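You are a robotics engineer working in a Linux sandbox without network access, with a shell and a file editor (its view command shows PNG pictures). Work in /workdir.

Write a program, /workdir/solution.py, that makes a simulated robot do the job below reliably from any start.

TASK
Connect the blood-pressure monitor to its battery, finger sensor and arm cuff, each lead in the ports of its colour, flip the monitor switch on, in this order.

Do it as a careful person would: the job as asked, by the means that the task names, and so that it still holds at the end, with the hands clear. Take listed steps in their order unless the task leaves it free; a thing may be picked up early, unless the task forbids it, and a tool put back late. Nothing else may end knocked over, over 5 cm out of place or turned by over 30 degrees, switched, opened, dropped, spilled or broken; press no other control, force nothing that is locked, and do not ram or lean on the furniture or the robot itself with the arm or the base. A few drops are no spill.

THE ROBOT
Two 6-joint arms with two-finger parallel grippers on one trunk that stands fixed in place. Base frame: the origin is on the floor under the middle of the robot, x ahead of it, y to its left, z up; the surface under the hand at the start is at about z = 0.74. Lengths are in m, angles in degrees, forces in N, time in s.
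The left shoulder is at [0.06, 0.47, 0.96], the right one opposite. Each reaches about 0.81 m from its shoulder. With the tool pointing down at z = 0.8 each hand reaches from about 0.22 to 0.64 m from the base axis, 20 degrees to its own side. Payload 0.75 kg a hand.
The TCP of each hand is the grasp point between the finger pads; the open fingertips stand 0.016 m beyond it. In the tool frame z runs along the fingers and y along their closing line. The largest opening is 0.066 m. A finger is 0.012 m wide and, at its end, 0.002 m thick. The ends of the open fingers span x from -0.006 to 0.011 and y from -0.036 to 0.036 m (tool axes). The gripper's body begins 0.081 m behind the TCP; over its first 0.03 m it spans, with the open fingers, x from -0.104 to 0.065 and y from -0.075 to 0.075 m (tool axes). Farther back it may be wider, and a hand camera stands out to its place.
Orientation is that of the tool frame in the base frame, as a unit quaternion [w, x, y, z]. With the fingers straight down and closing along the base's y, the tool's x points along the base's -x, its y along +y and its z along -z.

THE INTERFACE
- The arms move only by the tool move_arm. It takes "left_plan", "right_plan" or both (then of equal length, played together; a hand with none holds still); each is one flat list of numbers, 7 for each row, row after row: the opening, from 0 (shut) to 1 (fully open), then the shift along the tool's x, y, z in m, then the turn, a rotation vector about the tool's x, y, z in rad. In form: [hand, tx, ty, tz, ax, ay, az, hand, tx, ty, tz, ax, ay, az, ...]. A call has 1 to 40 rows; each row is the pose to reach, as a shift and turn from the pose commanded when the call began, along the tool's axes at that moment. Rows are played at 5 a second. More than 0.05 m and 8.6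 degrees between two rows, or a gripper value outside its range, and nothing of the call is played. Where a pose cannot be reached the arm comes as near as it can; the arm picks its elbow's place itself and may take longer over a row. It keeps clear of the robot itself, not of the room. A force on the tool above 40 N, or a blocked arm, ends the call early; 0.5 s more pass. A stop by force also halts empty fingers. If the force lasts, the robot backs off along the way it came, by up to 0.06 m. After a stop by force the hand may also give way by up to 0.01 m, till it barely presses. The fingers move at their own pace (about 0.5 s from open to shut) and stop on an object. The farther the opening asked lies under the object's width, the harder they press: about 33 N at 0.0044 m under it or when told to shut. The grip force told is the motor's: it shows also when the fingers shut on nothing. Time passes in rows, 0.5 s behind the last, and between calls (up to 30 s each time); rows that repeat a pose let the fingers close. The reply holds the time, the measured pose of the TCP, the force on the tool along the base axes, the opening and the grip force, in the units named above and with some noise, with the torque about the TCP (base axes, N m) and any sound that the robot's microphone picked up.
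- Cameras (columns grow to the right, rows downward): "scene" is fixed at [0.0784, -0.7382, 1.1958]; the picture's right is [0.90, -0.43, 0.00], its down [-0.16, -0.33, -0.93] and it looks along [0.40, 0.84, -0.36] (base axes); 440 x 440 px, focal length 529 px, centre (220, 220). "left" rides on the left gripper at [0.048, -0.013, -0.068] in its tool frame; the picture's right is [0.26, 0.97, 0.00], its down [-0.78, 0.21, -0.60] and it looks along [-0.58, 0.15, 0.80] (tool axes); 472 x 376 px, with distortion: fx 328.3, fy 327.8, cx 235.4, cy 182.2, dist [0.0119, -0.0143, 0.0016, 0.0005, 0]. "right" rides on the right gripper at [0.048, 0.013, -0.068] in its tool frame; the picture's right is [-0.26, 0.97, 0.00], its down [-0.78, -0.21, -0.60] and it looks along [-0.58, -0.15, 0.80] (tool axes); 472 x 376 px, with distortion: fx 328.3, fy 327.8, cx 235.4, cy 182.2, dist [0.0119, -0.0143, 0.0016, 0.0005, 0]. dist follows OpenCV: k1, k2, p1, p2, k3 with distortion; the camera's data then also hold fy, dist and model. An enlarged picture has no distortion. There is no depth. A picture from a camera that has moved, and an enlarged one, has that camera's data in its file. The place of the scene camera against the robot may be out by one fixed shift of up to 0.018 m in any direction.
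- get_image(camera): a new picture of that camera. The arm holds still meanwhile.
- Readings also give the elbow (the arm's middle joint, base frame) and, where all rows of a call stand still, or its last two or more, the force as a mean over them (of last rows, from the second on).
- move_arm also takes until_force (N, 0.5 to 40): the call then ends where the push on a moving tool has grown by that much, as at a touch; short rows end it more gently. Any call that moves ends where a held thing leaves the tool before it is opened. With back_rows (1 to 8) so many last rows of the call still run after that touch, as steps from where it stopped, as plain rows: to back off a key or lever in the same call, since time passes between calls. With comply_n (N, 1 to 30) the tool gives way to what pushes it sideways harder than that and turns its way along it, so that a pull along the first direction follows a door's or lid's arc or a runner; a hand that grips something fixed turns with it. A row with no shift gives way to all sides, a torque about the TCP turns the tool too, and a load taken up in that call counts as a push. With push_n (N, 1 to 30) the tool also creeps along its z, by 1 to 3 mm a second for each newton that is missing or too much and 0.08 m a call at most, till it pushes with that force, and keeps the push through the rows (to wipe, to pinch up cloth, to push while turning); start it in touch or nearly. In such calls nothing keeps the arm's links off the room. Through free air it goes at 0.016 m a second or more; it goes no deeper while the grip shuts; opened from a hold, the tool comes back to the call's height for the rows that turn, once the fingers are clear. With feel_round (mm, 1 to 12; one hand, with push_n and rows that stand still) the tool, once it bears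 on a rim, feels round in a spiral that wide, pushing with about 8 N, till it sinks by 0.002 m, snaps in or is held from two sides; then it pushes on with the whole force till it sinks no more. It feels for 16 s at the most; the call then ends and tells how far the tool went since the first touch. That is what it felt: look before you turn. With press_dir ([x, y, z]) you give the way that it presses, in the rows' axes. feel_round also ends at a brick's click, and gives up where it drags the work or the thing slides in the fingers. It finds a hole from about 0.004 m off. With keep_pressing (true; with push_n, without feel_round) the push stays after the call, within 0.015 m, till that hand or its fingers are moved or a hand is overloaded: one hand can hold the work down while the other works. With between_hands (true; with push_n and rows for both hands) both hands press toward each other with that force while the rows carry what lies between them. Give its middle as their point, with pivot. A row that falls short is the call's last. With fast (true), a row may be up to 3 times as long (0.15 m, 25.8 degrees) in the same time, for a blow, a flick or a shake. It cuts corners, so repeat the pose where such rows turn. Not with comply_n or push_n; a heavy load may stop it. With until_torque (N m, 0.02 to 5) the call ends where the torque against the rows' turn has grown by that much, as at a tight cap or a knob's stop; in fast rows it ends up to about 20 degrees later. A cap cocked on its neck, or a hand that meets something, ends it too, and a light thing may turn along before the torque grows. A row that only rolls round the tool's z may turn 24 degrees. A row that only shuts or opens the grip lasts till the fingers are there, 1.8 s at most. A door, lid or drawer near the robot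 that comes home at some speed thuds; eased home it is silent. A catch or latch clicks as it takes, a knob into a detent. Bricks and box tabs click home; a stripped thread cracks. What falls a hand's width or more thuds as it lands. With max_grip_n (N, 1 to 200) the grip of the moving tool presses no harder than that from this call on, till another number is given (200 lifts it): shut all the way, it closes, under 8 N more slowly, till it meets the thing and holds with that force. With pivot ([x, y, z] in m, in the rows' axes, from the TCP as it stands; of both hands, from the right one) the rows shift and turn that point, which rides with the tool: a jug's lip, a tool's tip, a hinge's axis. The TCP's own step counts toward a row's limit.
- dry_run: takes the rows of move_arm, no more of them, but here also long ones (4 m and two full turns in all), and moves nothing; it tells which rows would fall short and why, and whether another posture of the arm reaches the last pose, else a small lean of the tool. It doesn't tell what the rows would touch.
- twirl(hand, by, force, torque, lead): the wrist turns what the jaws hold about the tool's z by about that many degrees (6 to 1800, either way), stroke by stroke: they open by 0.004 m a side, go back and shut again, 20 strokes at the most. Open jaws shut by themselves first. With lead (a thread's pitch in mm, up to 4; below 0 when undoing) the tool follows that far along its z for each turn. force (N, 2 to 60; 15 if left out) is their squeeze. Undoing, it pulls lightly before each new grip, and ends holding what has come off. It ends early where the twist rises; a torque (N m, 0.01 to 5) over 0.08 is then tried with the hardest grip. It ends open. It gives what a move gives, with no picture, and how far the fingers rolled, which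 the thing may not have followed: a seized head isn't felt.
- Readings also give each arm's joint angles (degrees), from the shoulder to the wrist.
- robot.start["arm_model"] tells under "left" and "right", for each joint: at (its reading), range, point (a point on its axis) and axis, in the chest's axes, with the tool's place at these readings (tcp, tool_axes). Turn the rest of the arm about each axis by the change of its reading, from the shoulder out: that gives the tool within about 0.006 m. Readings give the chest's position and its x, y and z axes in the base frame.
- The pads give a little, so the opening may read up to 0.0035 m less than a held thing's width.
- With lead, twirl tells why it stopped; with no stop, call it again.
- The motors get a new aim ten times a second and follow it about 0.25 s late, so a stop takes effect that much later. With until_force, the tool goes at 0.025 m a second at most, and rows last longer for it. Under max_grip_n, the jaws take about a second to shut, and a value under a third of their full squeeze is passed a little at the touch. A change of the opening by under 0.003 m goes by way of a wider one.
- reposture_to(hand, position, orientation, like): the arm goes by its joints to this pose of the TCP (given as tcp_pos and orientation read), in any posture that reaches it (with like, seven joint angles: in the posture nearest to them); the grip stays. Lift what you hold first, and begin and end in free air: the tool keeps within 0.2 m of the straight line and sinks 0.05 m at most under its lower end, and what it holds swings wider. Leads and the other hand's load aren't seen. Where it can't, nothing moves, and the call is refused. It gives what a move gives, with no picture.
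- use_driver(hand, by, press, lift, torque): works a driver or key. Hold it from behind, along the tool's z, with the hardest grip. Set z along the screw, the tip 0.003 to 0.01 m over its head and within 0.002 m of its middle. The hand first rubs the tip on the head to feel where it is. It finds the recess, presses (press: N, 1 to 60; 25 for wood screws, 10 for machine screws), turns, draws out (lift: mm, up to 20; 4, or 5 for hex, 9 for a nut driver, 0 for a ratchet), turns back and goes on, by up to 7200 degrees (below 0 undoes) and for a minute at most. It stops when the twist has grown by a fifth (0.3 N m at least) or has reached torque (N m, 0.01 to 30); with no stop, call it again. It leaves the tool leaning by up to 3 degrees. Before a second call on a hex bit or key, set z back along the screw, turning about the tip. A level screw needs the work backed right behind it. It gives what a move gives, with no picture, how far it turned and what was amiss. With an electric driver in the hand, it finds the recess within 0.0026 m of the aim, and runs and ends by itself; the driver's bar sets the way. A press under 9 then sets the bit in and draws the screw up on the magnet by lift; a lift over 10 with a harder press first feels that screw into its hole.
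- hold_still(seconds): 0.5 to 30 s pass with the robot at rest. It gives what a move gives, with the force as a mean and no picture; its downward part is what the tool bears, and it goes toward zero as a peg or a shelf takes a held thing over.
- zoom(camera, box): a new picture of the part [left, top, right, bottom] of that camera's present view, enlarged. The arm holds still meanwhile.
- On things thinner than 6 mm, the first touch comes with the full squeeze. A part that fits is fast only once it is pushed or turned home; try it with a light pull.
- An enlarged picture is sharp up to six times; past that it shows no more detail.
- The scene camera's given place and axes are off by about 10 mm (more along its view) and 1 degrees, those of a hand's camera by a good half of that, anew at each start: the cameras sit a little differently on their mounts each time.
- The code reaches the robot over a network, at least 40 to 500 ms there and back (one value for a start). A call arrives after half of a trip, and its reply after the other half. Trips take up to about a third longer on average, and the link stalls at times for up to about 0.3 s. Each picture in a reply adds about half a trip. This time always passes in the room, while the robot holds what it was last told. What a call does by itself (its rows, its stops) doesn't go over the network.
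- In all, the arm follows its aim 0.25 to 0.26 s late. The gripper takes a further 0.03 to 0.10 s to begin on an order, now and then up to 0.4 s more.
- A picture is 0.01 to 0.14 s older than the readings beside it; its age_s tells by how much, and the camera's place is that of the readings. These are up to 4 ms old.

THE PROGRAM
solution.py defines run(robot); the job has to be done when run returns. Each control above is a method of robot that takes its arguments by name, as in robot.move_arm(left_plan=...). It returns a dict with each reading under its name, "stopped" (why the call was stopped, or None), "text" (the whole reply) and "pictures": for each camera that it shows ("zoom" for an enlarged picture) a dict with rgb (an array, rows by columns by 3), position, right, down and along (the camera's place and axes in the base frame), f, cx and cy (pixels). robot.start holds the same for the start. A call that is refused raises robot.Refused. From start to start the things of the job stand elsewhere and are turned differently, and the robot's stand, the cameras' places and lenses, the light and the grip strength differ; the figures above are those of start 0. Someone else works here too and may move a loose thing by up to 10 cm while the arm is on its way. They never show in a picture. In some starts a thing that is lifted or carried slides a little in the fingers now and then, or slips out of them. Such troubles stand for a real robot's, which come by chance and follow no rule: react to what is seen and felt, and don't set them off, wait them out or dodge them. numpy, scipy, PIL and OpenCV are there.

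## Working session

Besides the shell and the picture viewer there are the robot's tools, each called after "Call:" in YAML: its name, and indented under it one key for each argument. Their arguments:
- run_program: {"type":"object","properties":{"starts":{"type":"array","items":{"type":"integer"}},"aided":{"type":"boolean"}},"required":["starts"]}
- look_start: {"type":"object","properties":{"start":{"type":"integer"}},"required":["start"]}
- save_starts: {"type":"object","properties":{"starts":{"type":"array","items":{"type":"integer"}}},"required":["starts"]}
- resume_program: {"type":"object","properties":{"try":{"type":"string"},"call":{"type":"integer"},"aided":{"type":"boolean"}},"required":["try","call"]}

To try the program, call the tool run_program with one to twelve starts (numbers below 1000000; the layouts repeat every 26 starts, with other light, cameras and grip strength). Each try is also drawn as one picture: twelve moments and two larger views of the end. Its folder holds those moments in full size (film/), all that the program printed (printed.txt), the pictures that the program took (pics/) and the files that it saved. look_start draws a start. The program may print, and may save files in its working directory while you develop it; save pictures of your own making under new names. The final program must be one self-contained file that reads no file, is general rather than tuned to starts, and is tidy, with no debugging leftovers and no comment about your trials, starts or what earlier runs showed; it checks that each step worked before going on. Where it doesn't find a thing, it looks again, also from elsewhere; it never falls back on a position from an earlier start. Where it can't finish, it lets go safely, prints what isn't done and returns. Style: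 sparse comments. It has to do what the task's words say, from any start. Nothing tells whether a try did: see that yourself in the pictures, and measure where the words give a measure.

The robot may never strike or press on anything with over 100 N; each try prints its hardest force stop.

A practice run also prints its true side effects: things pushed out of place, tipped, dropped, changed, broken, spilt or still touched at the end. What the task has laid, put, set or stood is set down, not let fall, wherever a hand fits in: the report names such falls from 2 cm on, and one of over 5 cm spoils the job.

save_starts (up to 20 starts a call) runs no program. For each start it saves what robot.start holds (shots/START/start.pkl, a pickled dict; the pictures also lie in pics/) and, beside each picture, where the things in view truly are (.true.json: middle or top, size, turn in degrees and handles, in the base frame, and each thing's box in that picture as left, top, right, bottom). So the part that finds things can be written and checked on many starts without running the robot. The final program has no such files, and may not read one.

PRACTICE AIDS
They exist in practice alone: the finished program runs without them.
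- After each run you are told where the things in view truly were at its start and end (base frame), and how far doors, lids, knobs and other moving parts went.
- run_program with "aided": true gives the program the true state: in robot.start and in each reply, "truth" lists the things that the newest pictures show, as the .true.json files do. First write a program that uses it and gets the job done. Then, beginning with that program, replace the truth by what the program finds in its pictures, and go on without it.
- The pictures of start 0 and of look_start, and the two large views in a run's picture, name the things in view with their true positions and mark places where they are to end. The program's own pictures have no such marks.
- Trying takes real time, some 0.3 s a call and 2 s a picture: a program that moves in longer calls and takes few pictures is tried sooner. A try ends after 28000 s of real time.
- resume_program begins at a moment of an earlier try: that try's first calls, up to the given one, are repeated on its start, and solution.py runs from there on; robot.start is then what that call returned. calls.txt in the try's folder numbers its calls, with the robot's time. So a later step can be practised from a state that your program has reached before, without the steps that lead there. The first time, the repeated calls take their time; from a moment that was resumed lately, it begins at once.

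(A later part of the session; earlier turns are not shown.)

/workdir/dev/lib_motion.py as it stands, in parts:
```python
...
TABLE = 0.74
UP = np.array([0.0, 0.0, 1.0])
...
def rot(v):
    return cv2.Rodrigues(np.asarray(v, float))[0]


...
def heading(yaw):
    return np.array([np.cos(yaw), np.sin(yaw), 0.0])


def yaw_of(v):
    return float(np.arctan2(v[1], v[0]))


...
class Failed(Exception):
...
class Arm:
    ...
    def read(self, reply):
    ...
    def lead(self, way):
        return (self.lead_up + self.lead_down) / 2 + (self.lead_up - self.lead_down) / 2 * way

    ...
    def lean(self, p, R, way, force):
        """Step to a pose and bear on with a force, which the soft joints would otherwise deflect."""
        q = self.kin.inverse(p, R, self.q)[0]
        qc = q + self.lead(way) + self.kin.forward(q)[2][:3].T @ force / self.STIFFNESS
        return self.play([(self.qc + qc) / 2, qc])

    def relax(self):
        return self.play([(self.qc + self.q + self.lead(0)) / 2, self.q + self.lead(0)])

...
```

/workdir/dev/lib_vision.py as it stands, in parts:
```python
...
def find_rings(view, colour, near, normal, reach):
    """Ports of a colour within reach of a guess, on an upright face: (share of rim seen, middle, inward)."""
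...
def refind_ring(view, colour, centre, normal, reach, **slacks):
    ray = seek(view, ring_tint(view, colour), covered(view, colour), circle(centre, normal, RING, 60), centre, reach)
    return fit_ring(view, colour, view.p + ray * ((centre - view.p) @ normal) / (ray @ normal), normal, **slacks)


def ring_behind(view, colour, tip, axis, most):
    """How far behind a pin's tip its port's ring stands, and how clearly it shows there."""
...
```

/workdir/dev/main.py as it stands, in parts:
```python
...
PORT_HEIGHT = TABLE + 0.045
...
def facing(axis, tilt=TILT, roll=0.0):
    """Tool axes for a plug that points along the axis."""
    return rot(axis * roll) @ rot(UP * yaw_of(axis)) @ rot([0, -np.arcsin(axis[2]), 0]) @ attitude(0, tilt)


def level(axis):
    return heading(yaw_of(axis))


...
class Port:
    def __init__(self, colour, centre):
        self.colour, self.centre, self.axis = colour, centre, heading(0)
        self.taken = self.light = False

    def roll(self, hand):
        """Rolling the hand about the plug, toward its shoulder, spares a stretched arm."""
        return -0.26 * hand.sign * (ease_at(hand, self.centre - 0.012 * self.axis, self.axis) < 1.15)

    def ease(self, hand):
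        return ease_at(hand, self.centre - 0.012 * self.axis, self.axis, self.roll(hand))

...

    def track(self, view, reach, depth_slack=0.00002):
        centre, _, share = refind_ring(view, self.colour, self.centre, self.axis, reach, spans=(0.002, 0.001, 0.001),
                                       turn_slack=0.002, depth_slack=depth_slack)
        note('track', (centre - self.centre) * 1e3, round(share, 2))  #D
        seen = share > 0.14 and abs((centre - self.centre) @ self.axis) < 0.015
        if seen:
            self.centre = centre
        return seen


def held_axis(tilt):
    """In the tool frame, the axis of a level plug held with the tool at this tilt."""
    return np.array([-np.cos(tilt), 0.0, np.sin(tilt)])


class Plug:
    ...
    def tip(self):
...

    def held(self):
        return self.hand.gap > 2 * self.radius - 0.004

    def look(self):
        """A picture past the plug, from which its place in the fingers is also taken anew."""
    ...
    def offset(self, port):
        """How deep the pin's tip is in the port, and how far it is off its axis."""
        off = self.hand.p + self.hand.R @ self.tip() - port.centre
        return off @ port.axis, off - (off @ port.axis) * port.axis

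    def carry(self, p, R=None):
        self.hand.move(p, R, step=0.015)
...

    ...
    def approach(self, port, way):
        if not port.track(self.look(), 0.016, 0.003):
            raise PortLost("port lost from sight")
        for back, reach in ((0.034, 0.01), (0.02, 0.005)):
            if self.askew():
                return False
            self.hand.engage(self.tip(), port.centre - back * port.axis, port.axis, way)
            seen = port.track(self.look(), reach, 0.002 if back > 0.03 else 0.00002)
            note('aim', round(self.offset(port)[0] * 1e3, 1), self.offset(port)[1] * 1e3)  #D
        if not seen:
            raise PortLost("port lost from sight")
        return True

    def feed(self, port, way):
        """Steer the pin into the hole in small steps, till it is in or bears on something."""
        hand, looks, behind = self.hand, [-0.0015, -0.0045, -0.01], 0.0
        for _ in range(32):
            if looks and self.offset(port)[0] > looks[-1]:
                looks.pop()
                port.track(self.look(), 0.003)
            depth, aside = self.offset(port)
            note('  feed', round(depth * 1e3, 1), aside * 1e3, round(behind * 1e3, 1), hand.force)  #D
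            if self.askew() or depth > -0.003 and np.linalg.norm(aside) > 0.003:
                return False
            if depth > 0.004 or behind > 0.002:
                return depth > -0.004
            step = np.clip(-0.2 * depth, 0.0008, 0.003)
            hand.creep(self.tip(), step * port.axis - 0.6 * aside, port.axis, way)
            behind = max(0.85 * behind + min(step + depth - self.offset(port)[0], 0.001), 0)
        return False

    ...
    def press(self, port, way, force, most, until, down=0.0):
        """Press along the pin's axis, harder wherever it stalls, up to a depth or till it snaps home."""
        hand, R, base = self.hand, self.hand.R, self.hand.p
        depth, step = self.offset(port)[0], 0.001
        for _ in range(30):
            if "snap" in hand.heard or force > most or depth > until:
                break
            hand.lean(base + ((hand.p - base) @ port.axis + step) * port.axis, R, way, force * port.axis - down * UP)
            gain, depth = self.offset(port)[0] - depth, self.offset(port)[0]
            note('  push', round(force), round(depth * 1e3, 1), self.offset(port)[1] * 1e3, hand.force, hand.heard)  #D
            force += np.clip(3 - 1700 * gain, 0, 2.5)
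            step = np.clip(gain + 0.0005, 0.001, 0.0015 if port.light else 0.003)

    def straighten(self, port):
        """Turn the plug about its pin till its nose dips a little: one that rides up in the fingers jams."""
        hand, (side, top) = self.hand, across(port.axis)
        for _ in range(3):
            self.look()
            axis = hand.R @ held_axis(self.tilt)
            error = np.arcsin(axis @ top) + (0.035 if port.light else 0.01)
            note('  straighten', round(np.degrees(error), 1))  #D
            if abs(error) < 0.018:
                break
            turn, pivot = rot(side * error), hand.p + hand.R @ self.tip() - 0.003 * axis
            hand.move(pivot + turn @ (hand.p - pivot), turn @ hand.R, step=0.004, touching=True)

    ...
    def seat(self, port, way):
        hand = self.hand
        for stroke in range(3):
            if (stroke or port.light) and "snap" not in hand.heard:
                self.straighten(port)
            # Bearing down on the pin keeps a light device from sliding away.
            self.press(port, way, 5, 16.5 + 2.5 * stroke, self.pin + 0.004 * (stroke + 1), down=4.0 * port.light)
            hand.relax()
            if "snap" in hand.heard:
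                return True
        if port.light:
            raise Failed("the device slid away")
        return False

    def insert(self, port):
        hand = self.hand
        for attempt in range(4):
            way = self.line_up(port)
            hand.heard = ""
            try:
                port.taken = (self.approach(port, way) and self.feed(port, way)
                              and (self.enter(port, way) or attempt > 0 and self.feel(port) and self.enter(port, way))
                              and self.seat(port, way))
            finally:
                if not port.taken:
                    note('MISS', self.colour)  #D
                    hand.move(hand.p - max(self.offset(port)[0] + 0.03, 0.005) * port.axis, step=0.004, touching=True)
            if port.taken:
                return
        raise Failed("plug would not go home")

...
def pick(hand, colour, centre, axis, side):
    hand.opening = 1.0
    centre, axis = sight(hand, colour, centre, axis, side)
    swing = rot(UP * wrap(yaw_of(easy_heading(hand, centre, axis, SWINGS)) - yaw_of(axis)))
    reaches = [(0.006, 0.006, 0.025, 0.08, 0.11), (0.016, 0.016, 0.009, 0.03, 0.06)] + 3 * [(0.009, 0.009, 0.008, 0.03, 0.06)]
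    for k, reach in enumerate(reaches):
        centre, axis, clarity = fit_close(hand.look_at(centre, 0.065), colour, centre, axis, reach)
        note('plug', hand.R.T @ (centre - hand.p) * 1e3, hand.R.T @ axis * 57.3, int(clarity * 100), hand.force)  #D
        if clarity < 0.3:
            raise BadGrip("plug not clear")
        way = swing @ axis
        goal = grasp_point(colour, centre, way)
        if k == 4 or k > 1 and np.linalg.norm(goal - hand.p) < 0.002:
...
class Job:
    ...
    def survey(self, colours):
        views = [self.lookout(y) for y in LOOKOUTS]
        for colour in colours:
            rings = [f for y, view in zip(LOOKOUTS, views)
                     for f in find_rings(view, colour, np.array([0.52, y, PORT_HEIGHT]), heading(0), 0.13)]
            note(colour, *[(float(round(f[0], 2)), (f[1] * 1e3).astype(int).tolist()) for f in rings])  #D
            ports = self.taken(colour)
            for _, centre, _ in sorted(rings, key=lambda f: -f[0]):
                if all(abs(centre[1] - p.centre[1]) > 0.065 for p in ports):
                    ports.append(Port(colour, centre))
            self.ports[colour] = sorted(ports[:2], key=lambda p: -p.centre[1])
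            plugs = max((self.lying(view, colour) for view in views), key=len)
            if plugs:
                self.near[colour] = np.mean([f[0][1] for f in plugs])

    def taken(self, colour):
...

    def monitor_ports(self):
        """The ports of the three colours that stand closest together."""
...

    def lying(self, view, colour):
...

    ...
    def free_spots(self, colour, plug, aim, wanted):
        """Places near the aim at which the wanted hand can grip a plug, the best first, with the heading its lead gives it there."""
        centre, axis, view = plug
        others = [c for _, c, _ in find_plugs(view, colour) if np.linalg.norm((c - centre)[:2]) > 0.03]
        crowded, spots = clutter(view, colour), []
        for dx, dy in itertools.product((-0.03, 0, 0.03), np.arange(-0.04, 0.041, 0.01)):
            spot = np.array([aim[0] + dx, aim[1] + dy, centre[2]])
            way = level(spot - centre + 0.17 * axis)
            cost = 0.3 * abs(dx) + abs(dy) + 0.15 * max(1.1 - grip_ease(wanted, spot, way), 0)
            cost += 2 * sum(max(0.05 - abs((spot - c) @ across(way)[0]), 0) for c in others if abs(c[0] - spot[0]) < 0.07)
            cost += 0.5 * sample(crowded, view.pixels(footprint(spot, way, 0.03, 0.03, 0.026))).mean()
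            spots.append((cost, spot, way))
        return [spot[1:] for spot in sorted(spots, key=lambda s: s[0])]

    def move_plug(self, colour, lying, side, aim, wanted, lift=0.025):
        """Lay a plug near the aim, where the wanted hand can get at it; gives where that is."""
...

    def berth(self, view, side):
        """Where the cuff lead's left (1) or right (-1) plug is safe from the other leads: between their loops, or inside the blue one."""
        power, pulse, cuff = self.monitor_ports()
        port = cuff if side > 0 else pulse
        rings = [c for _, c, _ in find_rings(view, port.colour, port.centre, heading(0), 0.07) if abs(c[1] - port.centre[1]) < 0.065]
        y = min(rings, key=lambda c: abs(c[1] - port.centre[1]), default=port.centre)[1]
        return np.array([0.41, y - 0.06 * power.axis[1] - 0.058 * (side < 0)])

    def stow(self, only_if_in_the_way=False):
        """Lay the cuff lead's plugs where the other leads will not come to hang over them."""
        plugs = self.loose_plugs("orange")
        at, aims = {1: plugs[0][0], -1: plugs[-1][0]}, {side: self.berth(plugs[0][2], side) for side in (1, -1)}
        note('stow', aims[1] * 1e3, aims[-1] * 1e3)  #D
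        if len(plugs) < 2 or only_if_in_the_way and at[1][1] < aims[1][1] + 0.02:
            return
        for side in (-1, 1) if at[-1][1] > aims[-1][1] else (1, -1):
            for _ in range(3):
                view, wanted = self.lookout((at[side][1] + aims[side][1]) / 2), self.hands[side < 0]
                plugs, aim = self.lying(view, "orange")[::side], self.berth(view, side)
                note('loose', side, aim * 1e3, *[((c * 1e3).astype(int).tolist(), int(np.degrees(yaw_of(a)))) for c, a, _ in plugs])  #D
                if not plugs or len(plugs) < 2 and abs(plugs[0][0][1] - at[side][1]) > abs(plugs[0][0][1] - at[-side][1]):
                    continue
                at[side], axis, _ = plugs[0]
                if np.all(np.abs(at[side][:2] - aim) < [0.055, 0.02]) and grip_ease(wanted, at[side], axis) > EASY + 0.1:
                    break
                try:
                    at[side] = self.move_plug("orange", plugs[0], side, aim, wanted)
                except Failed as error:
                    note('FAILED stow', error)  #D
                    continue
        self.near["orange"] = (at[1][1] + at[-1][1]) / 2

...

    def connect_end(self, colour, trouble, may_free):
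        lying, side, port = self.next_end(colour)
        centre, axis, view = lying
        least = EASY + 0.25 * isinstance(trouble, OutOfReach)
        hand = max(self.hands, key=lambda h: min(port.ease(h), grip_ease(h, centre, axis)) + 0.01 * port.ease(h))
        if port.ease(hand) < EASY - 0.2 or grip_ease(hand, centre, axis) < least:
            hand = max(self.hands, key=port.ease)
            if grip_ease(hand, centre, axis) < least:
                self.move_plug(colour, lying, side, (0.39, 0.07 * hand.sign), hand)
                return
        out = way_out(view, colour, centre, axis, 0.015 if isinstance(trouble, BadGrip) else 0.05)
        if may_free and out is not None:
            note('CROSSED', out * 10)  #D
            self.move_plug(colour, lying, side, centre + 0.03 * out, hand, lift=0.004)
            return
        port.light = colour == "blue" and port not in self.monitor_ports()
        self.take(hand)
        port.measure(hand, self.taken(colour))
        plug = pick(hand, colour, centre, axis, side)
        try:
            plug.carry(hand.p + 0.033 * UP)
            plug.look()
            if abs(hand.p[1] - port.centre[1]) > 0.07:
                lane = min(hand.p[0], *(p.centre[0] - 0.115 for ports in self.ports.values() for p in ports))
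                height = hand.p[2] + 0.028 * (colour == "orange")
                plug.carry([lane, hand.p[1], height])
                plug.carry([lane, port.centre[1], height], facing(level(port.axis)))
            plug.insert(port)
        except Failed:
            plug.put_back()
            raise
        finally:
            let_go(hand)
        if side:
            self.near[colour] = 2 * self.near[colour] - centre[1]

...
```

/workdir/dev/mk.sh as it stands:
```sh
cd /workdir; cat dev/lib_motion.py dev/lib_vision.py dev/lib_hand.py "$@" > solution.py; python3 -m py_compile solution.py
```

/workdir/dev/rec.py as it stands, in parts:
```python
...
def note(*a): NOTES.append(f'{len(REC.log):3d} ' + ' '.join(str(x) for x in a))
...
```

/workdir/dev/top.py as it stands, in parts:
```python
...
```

```bash
cd /workdir/dev; python3 - <<'E'
s=open('main.py').read()
def rep(a,b):
    global s
    assert s.count(a)==1,(s.count(a),a)
    s=s.replace(a,b)
rep('''        self.taken = self.light = False

    def roll''','''        self.taken = self.light = False
        self.sightings, self.seen_at, self.drift = [], 0.0, np.zeros(3)

    def course(self):
        """The way in as the joints read it, which differs by some degrees from the axis that the camera sees."""
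        return self.axis + self.drift

    def roll''')
rep('''    def track(self, view, reach, depth_slack=0.00002):
        centre, _, share = refind_ring(view, self.colour, self.centre, self.axis, reach, spans=(0.002, 0.001, 0.001),
                                       turn_slack=0.002, depth_slack=depth_slack)
        note('track', (centre - self.centre) * 1e3, round(share, 2))  #D
        seen = share > 0.14 and abs((centre - self.centre) @ self.axis) < 0.015
        if seen:
            self.centre = centre
        return seen
''','''    def track(self, view, tip, reach, depth_slack=0.00002):
        """Find the ring anew, and learn how it seems to drift as a pin's tip comes nearer."""
        guess = self.centre + self.drift * ((tip - self.centre) @ self.axis - self.seen_at)
        centre, _, share = refind_ring(view, self.colour, guess, self.axis, reach, spans=(0.002, 0.001, 0.001),
                                       turn_slack=0.002, depth_slack=depth_slack)
        note('track', (centre - self.centre) * 1e3, round(share, 2), self.drift * 57.3)  #D
        if share < 0.14 or abs((centre - guess) @ self.axis) > 0.015:
            return False
        self.centre, self.seen_at = centre, (tip - centre) @ self.axis
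        self.sightings.append((tip @ self.axis, centre))
        if len(self.sightings) > 2:
            slope = np.polyfit(*zip(*self.sightings), 1)[0]
            self.drift = np.clip(slope - (slope @ self.axis) * self.axis, -0.16, 0.16)
        return True
''')
rep('''    def held(self):
        return''','''    def point(self):
        return self.hand.p + self.hand.R @ self.tip()

    def held(self):
        return''')
rep('''        off = self.hand.p + self.hand.R @ self.tip() - port.centre
        return off @ port.axis, off - (off @ port.axis) * port.axis
''','''        off = self.point() - port.centre
        depth = off @ port.axis
        return depth, off - depth * port.axis - (depth - port.seen_at) * port.drift

    def watch(self, port, *reach):
        view = self.look()
        return port.track(view, self.point(), *reach)
''')
rep('''        if not port.track(self.look(), 0.016, 0.003):''','''        port.sightings, port.seen_at = [], self.offset(port)[0]
        if not self.watch(port, 0.016, 0.003):''')
rep('''seen = port.track(self.look(), reach, 0.002''','''seen = self.watch(port, reach, 0.002''')
rep('''                port.track(self.look(), 0.003)''','''                self.watch(port, 0.003)''')
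rep('''step * port.axis - 0.6 * aside''','''step * port.course() - 0.6 * aside''')
rep('''hand.lean(base + ((hand.p - base) @ port.axis + step) * port.axis, R, way, force * port.axis - down * UP)''',
    '''hand.lean(base + ((hand.p - base) @ port.axis + step) * port.course(), R, way, force * port.course() - down * UP)''')
rep('''pivot = rot(side * error), hand.p + hand.R @ self.tip() - 0.003 * axis''','''pivot = rot(side * error), self.point() - 0.003 * axis''')
rep('''        hand = self.hand
        for stroke in range(3):
            if (stroke or port.light) and "snap" not in hand.heard:
                self.straighten(port)
            # Bearing down on the pin keeps a light device from sliding away.
            self.press(port, way, 5, 16.5 + 2.5 * stroke, self.pin + 0.004 * (stroke + 1), down=4.0 * port.light)
            hand.relax()
            if "snap" in hand.heard:
                return True
        if port.light:
            raise Failed("the device slid away")
        return False
''','''        hand, slid = self.hand, 0.0
        for stroke in range(3):
            if (stroke or port.light) and "snap" not in hand.heard:
                self.straighten(port)
            # Bearing down on the pin keeps a light device from sliding away.
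            self.press(port, way, 5, 16.5 + 2.5 * stroke, self.pin + 0.005, down=4.0 * port.light)
            hand.relax()
            if "snap" not in hand.heard and slid < 0.02:
                slid += self.gauge(port)
                port.light |= slid > 0.004
            if "snap" in hand.heard or slid > 0.02:
                break
        return "snap" in hand.heard

    def gauge(self, port):
        """Follow a port that has given way under the push; gives how far it went."""
        view = self.look()
        depth, clarity = ring_behind(view, self.colour, self.point(), self.hand.R @ held_axis(self.tilt), self.pin + 0.004)
        slid = max(self.offset(port)[0] - depth - 0.001, 0.0) if clarity > 0.5 else 0.0
        note('  SLID', round(depth * 1e3, 1), round(clarity, 2), round(slid * 1e3, 1))  #D
        port.centre = port.centre + slid * port.course()
        return slid
''')
rep('''max(self.offset(port)[0] + 0.03, 0.005) * port.axis''','''max(self.offset(port)[0] + 0.03, 0.005) * port.course()''')
rep('''reaches = [(0.006, 0.006, 0.025, 0.08, 0.11), (0.016, 0.016, 0.009, 0.03, 0.06)] + 3 * [(0.009, 0.009, 0.008, 0.03, 0.06)]''',
    '''reaches = [(0.006, 0.006, 0.025, 0.18, 0.11), (0.016, 0.016, 0.009, 0.055, 0.06)] + 3 * [(0.009, 0.009, 0.008, 0.03, 0.06)]''')
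rep('''        for dx, dy in itertools.product((-0.03, 0, 0.03), np''','''        for dx, dy in itertools.product((-0.03, -0.015, 0, 0.015), np''')
rep('''    def berth(self, view, side):
        """Where the cuff lead's left (1) or right (-1) plug is safe from the other leads: between their loops, or inside the blue one."""
        power, pulse, cuff = self.monitor_ports()
        port = cuff if side > 0 else pulse
        rings = [c for _, c, _ in find_rings(view, port.colour, port.centre, heading(0), 0.07) if abs(c[1] - port.centre[1]) < 0.065]
        y = min(rings, key=lambda c: abs(c[1] - port.centre[1]), default=port.centre)[1]
        return np.array([0.41, y - 0.06 * power.axis[1] - 0.058 * (side < 0)])
''','''    def berth(self, view, side, axis):
        """Where the cuff lead's left (1) or right (-1) plug is safe from the other leads: between their loops, or inside the blue one."""
        power, pulse, cuff = self.monitor_ports()
        port = cuff if side > 0 else pulse
        rings = [c for _, c, _ in find_rings(view, port.colour, port.centre, heading(0), 0.07) if abs(c[1] - port.centre[1]) < 0.065]
        x, y, _ = min(rings, key=lambda c: abs(c[1] - port.centre[1]), default=port.centre)
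        return np.array([np.clip(x - 0.12, 0.38, 0.44), y - 0.06 * power.axis[1] - (0.052 + 0.02 * axis[1]) * (side < 0)])
''')
rep('''        at, aims = {1: plugs[0][0], -1: plugs[-1][0]}, {side: self.berth(plugs[0][2], side) for side in (1, -1)}''',
    '''        at, aims = {1: plugs[0][0], -1: plugs[-1][0]}, {side: self.berth(plugs[0][2], side, plugs[0][1]) for side in (1, -1)}''')
rep('''                plugs, aim = self.lying(view, "orange")[::side], self.berth(view, side)
                note('loose', side, aim * 1e3, *[((c * 1e3).astype(int).tolist(), int(np.degrees(yaw_of(a)))) for c, a, _ in plugs])  #D
                if not plugs or len(plugs) < 2 and abs(plugs[0][0][1] - at[side][1]) > abs(plugs[0][0][1] - at[-side][1]):
                    continue
                at[side], axis, _ = plugs[0]
''','''                plugs = self.lying(view, "orange")[::side]
                if not plugs or len(plugs) < 2 and abs(plugs[0][0][1] - at[side][1]) > abs(plugs[0][0][1] - at[-side][1]):
                    continue
                at[side], axis, _ = plugs[0]
                aim = self.berth(view, side, axis)
                note('loose', side, aim * 1e3, *[((c * 1e3).astype(int).tolist(), int(np.degrees(yaw_of(a)))) for c, a, _ in plugs])  #D
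''')
rep('''            self.move_plug(colour, lying, side, centre + 0.03 * out, hand, lift=0.004)''',
    '''            aim = centre + 0.03 * out
            aim[0] = min(aim[0], max(centre[0] - 0.03, 0.42))
            self.move_plug(colour, lying, side, aim, hand, lift=0.004)''')
rep('''            plug.carry(hand.p + 0.033 * UP)
            plug.look()
            if abs(hand.p[1] - port.centre[1]) > 0.07:
                lane = min(hand.p[0], *(p.centre[0] - 0.115 for ports in self.ports.values() for p in ports))
                height = hand.p[2] + 0.028 * (colour == "orange")
                plug.carry([lane, hand.p[1], height])
                plug.carry([lane, port.centre[1], height], facing(level(port.axis)))
            plug.insert(port)
''','''            self.bring(plug, port)
            plug.insert(port)
''')
rep('''    def connect_end(self''','''    def bring(self, plug, port):
        """Carry a plug before its port: along a lane in front of the devices, or high over the sensor's lead."""
        hand, start = plug.hand, plug.hand.p
        front = min(p.centre[0] for ports in self.ports.values() for p in ports)
        hurdle = min((p.centre for p in self.taken("blue")), key=lambda c: c[1], default=None)
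        if plug.colour == "orange" and port.centre[1] < hurdle[1] < start[1] + 0.04:
            lane, height = min(start[0], hurdle[0] - 0.085), start[2] + 0.09
            plug.carry(start + 0.006 * UP)
            plug.carry([lane, start[1], start[2] + 0.012], facing(heading(-0.1), plug.tilt))
            for y in (start[1], hurdle[1] - 0.06):
                plug.carry([lane, y, height])
                plug.look()
            plug.carry([lane, port.centre[1], height - 0.02], facing(level(port.axis), plug.tilt))
            # The lead has been drawn along by now, so a plug that has to be laid down stays on this side.
            below = port.centre - 0.1 * level(port.axis) - (PORT_HEIGHT - TABLE - plug.radius) * UP
            plug.trail = [(below - hand.R @ plug.centre, hand.R)]
            return
        plug.carry(start + 0.033 * UP)
        plug.look()
        if abs(start[1] - port.centre[1]) > 0.07:
            lane, height = min(start[0], front - 0.115), hand.p[2] + 0.028 * (plug.colour == "orange")
            plug.carry([lane, start[1], height])
            plug.carry([lane, port.centre[1], height], facing(level(port.axis)))

    def connect_end(self''')
rep('''            for _, centre, _ in sorted(rings, key=lambda f: -f[0]):''','''            known = [p.centre[1] for p in self.ports[colour]]
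            for _, centre, _ in sorted(rings, key=lambda f: min((2 * abs(f[1][1] - y) for y in known), default=0) - f[0]):''')
open('main.py','w').write(s)
E
cd /workdir; sh dev/mk.sh dev/main.py dev/rec.py
```

```text
(no output)
```

Call:
run_program:
  starts: [0,2,4,6,10,12]
  aided: true

```text
start 0: the program ran to its end; ended at 962 s after 628 calls; force stops 0; side effects: none; picture: runs/030_start0/film.png
truly, at the start (base frame, m): orange lead middle [0.326, 0.118, 0.748]; orange plug middle [0.47, 0.099, 0.747], turned -110.0 degrees; orange plug middle [0.449, 0.042, 0.747], turned -110.0 degrees; black lead middle [0.262, 0.1, 0.743]; black plug middle [0.348, 0.201, 0.747], turned -54.0 degrees; black plug middle [0.384, 0.152, 0.747], turned -54.0 degrees; blue lead middle [0.319, -0.26, 0.743]; blue plug middle [0.448, -0.22, 0.746], turned -85.0 degrees; blue plug middle [0.453, -0.28, 0.746], turned -85.0 degrees; monitor switch middle [0.57, -0.014, 0.915], turned to -10.0 degrees (shut -10.0, open 10.0); finger sensor middle [0.555, -0.122, 0.798], turned -105.0 degrees; blood-pressure monitor middle [0.6, 0.07, 0.843], turned -90.0 degrees; arm cuff middle [0.593, -0.279, 0.854], turned -91.0 degrees; battery pack middle [0.571, 0.289, 0.808], turned -79.0 degrees
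truly, at the end (base frame, m): orange lead middle [0.386, 0.097, 0.753]; orange plug middle [0.508, 0.012, 0.748], turned -137.0 degrees; orange plug middle [0.419, -0.055, 0.748], turned -159.0 degrees; black lead middle [0.385, 0.172, 0.758]; black plug middle [0.521, 0.145, 0.785], turned -90.0 degrees; blue lead middle [0.376, -0.022, 0.762]; blue plug middle [0.523, -0.005, 0.785], turned -90.0 degrees; blue plug middle [0.48, -0.102, 0.785], turned -105.0 degrees; monitor switch middle [0.57, -0.014, 0.915], turned to -10.0 degrees (shut -10.0, open 10.0); float dome middle [0.425, 0.46, 0.757], turned 90.0 degrees; arm cuff middle [0.593, -0.279, 0.854], turned -91.0 degrees; battery pack middle [0.571, 0.289, 0.808], turned -79.0 degrees; finger sensor middle [0.555, -0.122, 0.798], turned -105.0 degrees; control knob middle [0.335, 0.515, 0.749], turned 90.0 degrees; blood-pressure monitor middle [0.6, 0.07, 0.843], turned -90.0 degrees; water float middle [0.425, 0.53, 0.752], turned -90.0 degrees
truly, parts that move: monitor switch turns from -10 (shut) to 10 (open) degrees: -10 at the start, -10 to -10 on the way, -10 at the end
Not done: orange lead to the arm cuff, monitor switch (the orange lead would not go in)
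159 MISS black
213 FAILED stow pose out of reach
224 FAILED stow pose out of reach
235 FAILED stow pose out of reach
260 FAILED stow pose out of reach
284 FAILED stow pose out of reach
309 FAILED stow pose out of reach
342 FAILED blue plug slid in the fingers
482 CROSSED [2.2 9.8 0. ]
489 FAILED orange pose out of reach
493 CROSSED [2.4 9.7 0. ]
500 FAILED orange pose out of reach
517 FAILED orange pose out of reach
521 CROSSED [2.4 9.7 0. ]
528 FAILED orange pose out of reach
532 CROSSED [2.3 9.7 0. ]
539 FAILED orange pose out of reach
553 FAILED orange pose out of reach
557 CROSSED [2.1 9.8 0. ]
564 FAILED orange pose out of reach
568 CROSSED [2.4 9.7 0. ]
575 FAILED orange pose out of reach
589 FAILED orange pose out of reach
593 CROSSED [2.2 9.7 0. ]
600 FAILED orange pose out of reach
604 CROSSED [2.1 9.8 0. ]
611 FAILED orange pose out of reach
625 FAILED orange pose out of reach

start 2: the program ran to its end; ended at 779 s after 566 calls; force stops 0; side effects: none; picture: runs/030_start2/film.png
truly, at the start (base frame, m): orange lead middle [0.299, 0.127, 0.744]; orange plug middle [0.438, 0.095, 0.747], turned -114.0 degrees; orange plug middle [0.414, 0.04, 0.747], turned -116.0 degrees; black lead middle [0.326, 0.233, 0.744]; black plug middle [0.46, 0.226, 0.747], turned -103.0 degrees; black plug middle [0.44, 0.169, 0.747], turned -109.0 degrees; blue lead middle [0.28, -0.209, 0.743]; blue plug middle [0.376, -0.115, 0.746], turned -59.0 degrees; blue plug middle [0.407, -0.167, 0.746], turned -59.0 degrees; monitor switch middle [0.556, -0.02, 0.915], turned to -10.0 degrees (shut -10.0, open 10.0); finger sensor middle [0.546, -0.134, 0.798], turned -91.0 degrees; arm cuff middle [0.568, -0.283, 0.854], turned -95.0 degrees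; blood-pressure monitor middle [0.585, 0.065, 0.843], turned -89.0 degrees
truly, at the end (base frame, m): orange lead middle [0.399, -0.083, 0.764]; orange plug middle [0.516, 0.063, 0.785], turned -89.0 degrees; orange plug middle [0.499, -0.277, 0.785], turned -96.0 degrees; black lead middle [0.396, 0.143, 0.76]; black plug middle [0.502, 0.265, 0.785], turned -78.0 degrees; black plug middle [0.504, 0.138, 0.784], turned -87.0 degrees; blue lead middle [0.36, -0.065, 0.759]; blue plug middle [0.509, -0.012, 0.785], turned -89.0 degrees; blue plug middle [0.469, -0.133, 0.785], turned -91.0 degrees; monitor switch middle [0.556, -0.021, 0.915], turned to 10.0 degrees (shut -10.0, open 10.0); arm cuff middle [0.568, -0.283, 0.854], turned -95.0 degrees; finger sensor middle [0.546, -0.134, 0.798], turned -91.0 degrees; battery pack middle [0.58, 0.28, 0.808], turned -80.0 degrees; control knob middle [0.335, 0.515, 0.749], turned 90.0 degrees; blood-pressure monitor middle [0.585, 0.065, 0.843], turned -89.0 degrees; filter cover middle [0.52, 0.48, 0.752], turned 90.0 degrees
truly, parts that move: monitor switch turns from -10 (shut) to 10 (open) degrees: -10 at the start, -10 to 10 on the way, 10 at the end
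504 MISS orange
565 taken ALL

start 4: the program ran to its end; ended at 532 s after 500 calls; force stops 1, the hardest at 40 N; side effects: none; picture: runs/030_start4/film.png
truly, at the start (base frame, m): orange lead middle [0.275, 0.111, 0.744]; orange plug middle [0.416, 0.09, 0.747], turned -110.0 degrees; orange plug middle [0.395, 0.034, 0.747], turned -111.0 degrees; black lead middle [0.285, 0.198, 0.744]; black plug middle [0.404, 0.257, 0.747], turned -77.0 degrees; black plug middle [0.417, 0.2, 0.747], turned -78.0 degrees; blue lead middle [0.268, -0.131, 0.743]; blue plug middle [0.399, -0.162, 0.746], turned -116.0 degrees; blue plug middle [0.373, -0.216, 0.746], turned -116.0 degrees; monitor switch middle [0.545, -0.016, 0.915], turned to -10.0 degrees (shut -10.0, open 10.0); arm cuff middle [0.59, -0.278, 0.854], turned -92.0 degrees; blood-pressure monitor middle [0.577, 0.068, 0.843], turned -91.0 degrees; finger sensor middle [0.594, -0.114, 0.798], turned -89.0 degrees; battery pack middle [0.572, 0.292, 0.808], turned -77.0 degrees; float dome middle [0.425, 0.46, 0.757], turned 90.0 degrees
truly, at the end (base frame, m): orange lead middle [0.408, -0.085, 0.766]; orange plug middle [0.508, 0.07, 0.785], turned -91.0 degrees; orange plug middle [0.521, -0.275, 0.785], turned -92.0 degrees; black lead middle [0.392, 0.148, 0.762]; black plug middle [0.495, 0.273, 0.785], turned -76.0 degrees; black plug middle [0.499, 0.144, 0.785], turned -90.0 degrees; blue lead middle [0.377, -0.069, 0.76]; blue plug middle [0.497, -0.005, 0.785], turned -91.0 degrees; blue plug middle [0.517, -0.115, 0.785], turned -89.0 degrees; monitor switch middle [0.546, -0.017, 0.915], turned to 10.0 degrees (shut -10.0, open 10.0); arm cuff middle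 [0.59, -0.278, 0.854], turned -92.0 degrees; battery pack middle [0.572, 0.292, 0.808], turned -77.0 degrees; blood-pressure monitor middle [0.577, 0.068, 0.843], turned -91.0 degrees; finger sensor middle [0.594, -0.114, 0.798], turned -89.0 degrees
truly, parts that move: monitor switch turns from -10 (shut) to 10 (open) degrees: -10 at the start, -10 to 10 on the way, 10 at the end
499 taken ALL

start 6: the program ran to its end; ended at 673 s after 483 calls; force stops 0; side effects: none; picture: runs/030_start6/film.png
truly, at the start (base frame, m): orange lead middle [0.279, 0.009, 0.744]; orange plug middle [0.419, 0.04, 0.747], turned -86.0 degrees; orange plug middle [0.418, -0.019, 0.747], turned -92.0 degrees; black lead middle [0.287, 0.118, 0.744]; black plug middle [0.398, 0.188, 0.747], turned -67.0 degrees; black plug middle [0.421, 0.132, 0.747], turned -71.0 degrees; blue lead middle [0.317, -0.25, 0.743]; blue plug middle [0.412, -0.155, 0.746], turned -58.0 degrees; blue plug middle [0.444, -0.206, 0.746], turned -58.0 degrees; monitor switch middle [0.56, -0.005, 0.915], turned to -10.0 degrees (shut -10.0, open 10.0); arm cuff middle [0.593, -0.275, 0.854], turned -94.0 degrees; finger sensor middle [0.577, -0.112, 0.798], turned -93.0 degrees; blood-pressure monitor middle [0.585, 0.081, 0.843], turned -87.0 degrees
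truly, at the end (base frame, m): orange lead middle [0.413, -0.079, 0.763]; orange plug middle [0.516, 0.077, 0.785], turned -86.0 degrees; orange plug middle [0.523, -0.269, 0.785], turned -94.0 degrees; black lead middle [0.403, 0.154, 0.76]; black plug middle [0.514, 0.278, 0.785], turned -79.0 degrees; black plug middle [0.501, 0.15, 0.784], turned -85.0 degrees; blue lead middle [0.377, -0.054, 0.759]; blue plug middle [0.512, 0.001, 0.785], turned -87.0 degrees; blue plug middle [0.5, -0.108, 0.785], turned -93.0 degrees; monitor switch middle [0.56, -0.006, 0.915], turned to 10.0 degrees (shut -10.0, open 10.0); float dome middle [0.425, 0.46, 0.757], turned 90.0 degrees; arm cuff middle [0.593, -0.275, 0.854], turned -94.0 degrees; battery pack middle [0.592, 0.292, 0.808], turned -80.0 degrees; control knob middle [0.335, 0.515, 0.749], turned 90.0 degrees; blood-pressure monitor middle [0.585, 0.081, 0.843], turned -87.0 degrees; finger sensor middle [0.577, -0.112, 0.798], turned -93.0 degrees
truly, parts that move: monitor switch turns from -10 (shut) to 10 (open) degrees: -10 at the start, -10 to 10 on the way, 10 at the end
482 taken ALL

start 10: the program ran to its end; ended at 582 s after 485 calls; force stops 0; side effects: none; picture: runs/030_start10/film.png
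truly, at the start (base frame, m): orange lead middle [0.318, 0.038, 0.743]; orange plug middle [0.46, 0.025, 0.747], turned -107.0 degrees; orange plug middle [0.442, -0.032, 0.747], turned -107.0 degrees; black lead middle [0.289, 0.187, 0.743]; black plug middle [0.402, 0.255, 0.747], turned -72.0 degrees; black plug middle [0.421, 0.198, 0.747], turned -72.0 degrees; blue lead middle [0.29, -0.233, 0.743]; blue plug middle [0.425, -0.231, 0.746], turned -102.0 degrees; blue plug middle [0.413, -0.29, 0.746], turned -102.0 degrees; monitor switch middle [0.562, -0.022, 0.915], turned to -10.0 degrees (shut -10.0, open 10.0); arm cuff middle [0.576, -0.279, 0.854], turned -102.0 degrees; finger sensor middle [0.577, -0.119, 0.798], turned -88.0 degrees; blood-pressure monitor middle [0.59, 0.063, 0.843], turned -89.0 degrees; battery pack middle [0.572, 0.261, 0.808], turned -96.0 degrees; float dome middle [0.425, 0.46, 0.757], turned 90.0 degrees
truly, at the end (base frame, m): orange lead middle [0.395, -0.093, 0.761]; orange plug middle [0.521, 0.062, 0.785], turned -89.0 degrees; orange plug middle [0.509, -0.265, 0.785], turned -102.0 degrees; black lead middle [0.374, 0.208, 0.758]; black plug middle [0.493, 0.269, 0.785], turned -95.0 degrees; black plug middle [0.51, 0.137, 0.784], turned -89.0 degrees; blue lead middle [0.377, -0.07, 0.76]; blue plug middle [0.514, -0.013, 0.785], turned -89.0 degrees; blue plug middle [0.5, -0.122, 0.785], turned -88.0 degrees; monitor switch middle [0.562, -0.023, 0.915], turned to 10.0 degrees (shut -10.0, open 10.0); arm cuff middle [0.576, -0.279, 0.854], turned -102.0 degrees; battery pack middle [0.572, 0.261, 0.808], turned -96.0 degrees; float dome middle [0.425, 0.46, 0.757], turned 90.0 degrees; control knob middle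 [0.335, 0.515, 0.749], turned 90.0 degrees; finger sensor middle [0.577, -0.119, 0.798], turned -88.0 degrees; blood-pressure monitor middle [0.59, 0.063, 0.843], turned -89.0 degrees
truly, parts that move: monitor switch turns from -10 (shut) to 10 (open) degrees: -10 at the start, -10 to 10 on the way, 10 at the end
484 taken ALL

start 12: the program ran to its end; ended at 572 s after 527 calls; force stops 0; side effects: none; picture: runs/030_start12/film.png
truly, at the start (base frame, m): orange lead middle [0.308, -0.015, 0.743]; orange plug middle [0.43, 0.059, 0.747], turned -71.0 degrees; orange plug middle [0.449, 0.002, 0.747], turned -71.0 degrees; black lead middle [0.295, 0.13, 0.743]; black plug middle [0.423, 0.165, 0.747], turned -88.0 degrees; black plug middle [0.425, 0.105, 0.747], turned -88.0 degrees; blue lead middle [0.31, -0.203, 0.743]; blue plug middle [0.426, -0.135, 0.746], turned -73.0 degrees; blue plug middle [0.444, -0.192, 0.746], turned -73.0 degrees; monitor switch middle [0.57, -0.014, 0.915], turned to -10.0 degrees (shut -10.0, open 10.0); blood-pressure monitor middle [0.6, 0.07, 0.843], turned -90.0 degrees; finger sensor middle [0.573, -0.119, 0.798], turned -96.0 degrees; arm cuff middle [0.577, -0.287, 0.854], turned -97.0 degrees; battery pack middle [0.585, 0.277, 0.808], turned -85.0 degrees; float dome middle [0.425, 0.46, 0.757], turned 90.0 degrees
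truly, at the end (base frame, m): orange lead middle [0.406, -0.096, 0.765]; orange plug middle [0.531, 0.07, 0.785], turned -90.0 degrees; orange plug middle [0.508, -0.279, 0.785], turned -97.0 degrees; black lead middle [0.385, 0.193, 0.759]; black plug middle [0.505, 0.27, 0.784], turned -84.0 degrees; black plug middle [0.52, 0.145, 0.785], turned -90.0 degrees; blue lead middle [0.38, -0.05, 0.76]; blue plug middle [0.523, -0.005, 0.785], turned -90.0 degrees; blue plug middle [0.496, -0.11, 0.785], turned -96.0 degrees; monitor switch middle [0.57, -0.016, 0.915], turned to 10.0 degrees (shut -10.0, open 10.0); arm cuff middle [0.577, -0.287, 0.854], turned -97.0 degrees; battery pack middle [0.585, 0.277, 0.808], turned -85.0 degrees; finger sensor middle [0.573, -0.119, 0.798], turned -96.0 degrees; blood-pressure monitor middle [0.6, 0.07, 0.843], turned -90.0 degrees; filter cover middle [0.52, 0.48, 0.752], turned 90.0 degrees
truly, parts that move: monitor switch turns from -10 (shut) to 10 (open) degrees: -10 at the start, -10 to 10 on the way, 10 at the end
 40 FAILED black plug slid in the fingers
438 FAILED orange plug not clear
526 taken ALL
```

```bash
cd /workdir/dev; grep -v "feed\|push\|track\|held\|aim" ../runs/030_start0/notes.txt | sed -n '3,200p' | awk '$1<345' | cut -c1-120 | grep -v " plug \[\| port " ; python3 top.py 4 030_start0:15,41,70,133,198,216,238,263,287,312,482; cp m.png m2.png
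```

```text
 12 orange (0.98, [555, 88, 777]) (0.94, [544, -265, 765])
 15 loose orange 0.09 ([470, 118, 747], -16) ([449, 60, 747], -17)
 15 stow [433.8  87.7] [435.2 -36.9]
 17 loose -1 [432.9 -32.5] ([449, 62, 747], -16) ([469, 121, 747], -15)
 21 plugs ([445, 34, 745], -20) ([469, 93, 743], -21)
 29 lying [ 4.7  0.  10.5] 44.6 0
 30 move left [432.9 -32.5 747. ] -22 [-11.1 -25.2   1.3]
 42 loose -1 [428.2 -27.6] ([414, -39, 747], -36)
 45 loose 1 [437.1  87.6] ([473, 118, 747], -11)
 49 plugs ([469, 92, 745], -14)
 51 plugs ([471, 93, 744], -15)
 58 lying [ 5.1  0.  11.3] 44.2 0
 59 move left [437.1  87.6 747. ] -13 [-10.3 -23.7   1.2]
 70 loose 1 [434.9  88.2] ([436, 85, 747], -15)
 70 == black
 72 loose black 0.22 ([353, 214, 747], 36) ([389, 166, 747], 35)
 72 cover 0.0
 82 plugs ([394, 147, 749], 35) ([345, 179, 756], 42)
 89 lying [ 5.   0.  11.2] 44.8 0
131 == black
135 loose black 0.21 ([369, 241, 747], 36)
135 cover 0.0
145 plugs ([373, 221, 748], 34)
152 lying [ 5.4  0.  11.5] 44.5 0
159 MISS black
204 loose orange 0.02 ([511, 35, 747], -39) ([426, -27, 747], -62)
204 stow [432.5  92.3] [436.3 -25.7]
206 loose 1 [432.9  89.4] ([510, 33, 747], -40) ([425, -27, 747], -63)
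210 plugs ([499, 9, 742], -44)
212 plugs ([499, 10, 742], -44)
213 FAILED stow pose out of reach
217 loose 1 [433.1  89.4] ([511, 33, 747], -40) ([426, -27, 747], -63)
221 plugs ([498, 9, 742], -44)
223 plugs ([499, 10, 742], -44)
224 FAILED stow pose out of reach
228 loose 1 [433.8  89.6] ([511, 33, 747], -40) ([426, -27, 747], -64)
232 plugs ([499, 9, 742], -44)
234 plugs ([499, 10, 742], -44)
235 FAILED stow pose out of reach
240 loose -1 [427.3 -21.9] ([411, -27, 747], -63) ([491, 34, 747], -40)
244 plugs ([419, -46, 740], -68) ([501, 17, 742], -42)
252 lying [ 4.3  0.  10.6] 44.5 0
253 move left [442.3 -21.9 747. ] -27 [  7.1 -14.   -0.6]
260 FAILED stow pose out of reach
265 loose -1 [428.2 -21.7] ([411, -28, 747], -64) ([492, 34, 747], -40)
269 plugs ([419, -48, 740], -69) ([501, 17, 742], -42)
276 lying [ 3.5  0.  11.7] 44.8 0
277 move left [443.2 -21.7 747. ] -27 [  5.6 -16.5  -1. ]
284 FAILED stow pose out of reach
289 loose -1 [427.2 -21.7] ([411, -30, 747], -65) ([492, 34, 747], -40)
293 plugs ([419, -49, 740], -69) ([501, 17, 742], -43)
301 lying [ 4.   0.  10.8] 44.6 0
302 move left [442.2 -21.7 747. ] -28 [  5.6 -14.2  -0.6]
309 FAILED stow pose out of reach
309 == blue
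314 loose blue -0.23 ([440, -204, 747], 6) ([445, -263, 747], 6)
314 cover 0.0
324 plugs ([457, -234, 744], 3) ([463, -298, 746], 5)
326 plugs ([454, -232, 744], 3) ([459, -295, 746], 3)
333 lying [ 5.5  0.  11.5] 44.7 0
342 FAILED blue plug slid in the fingers
342 == blue
```

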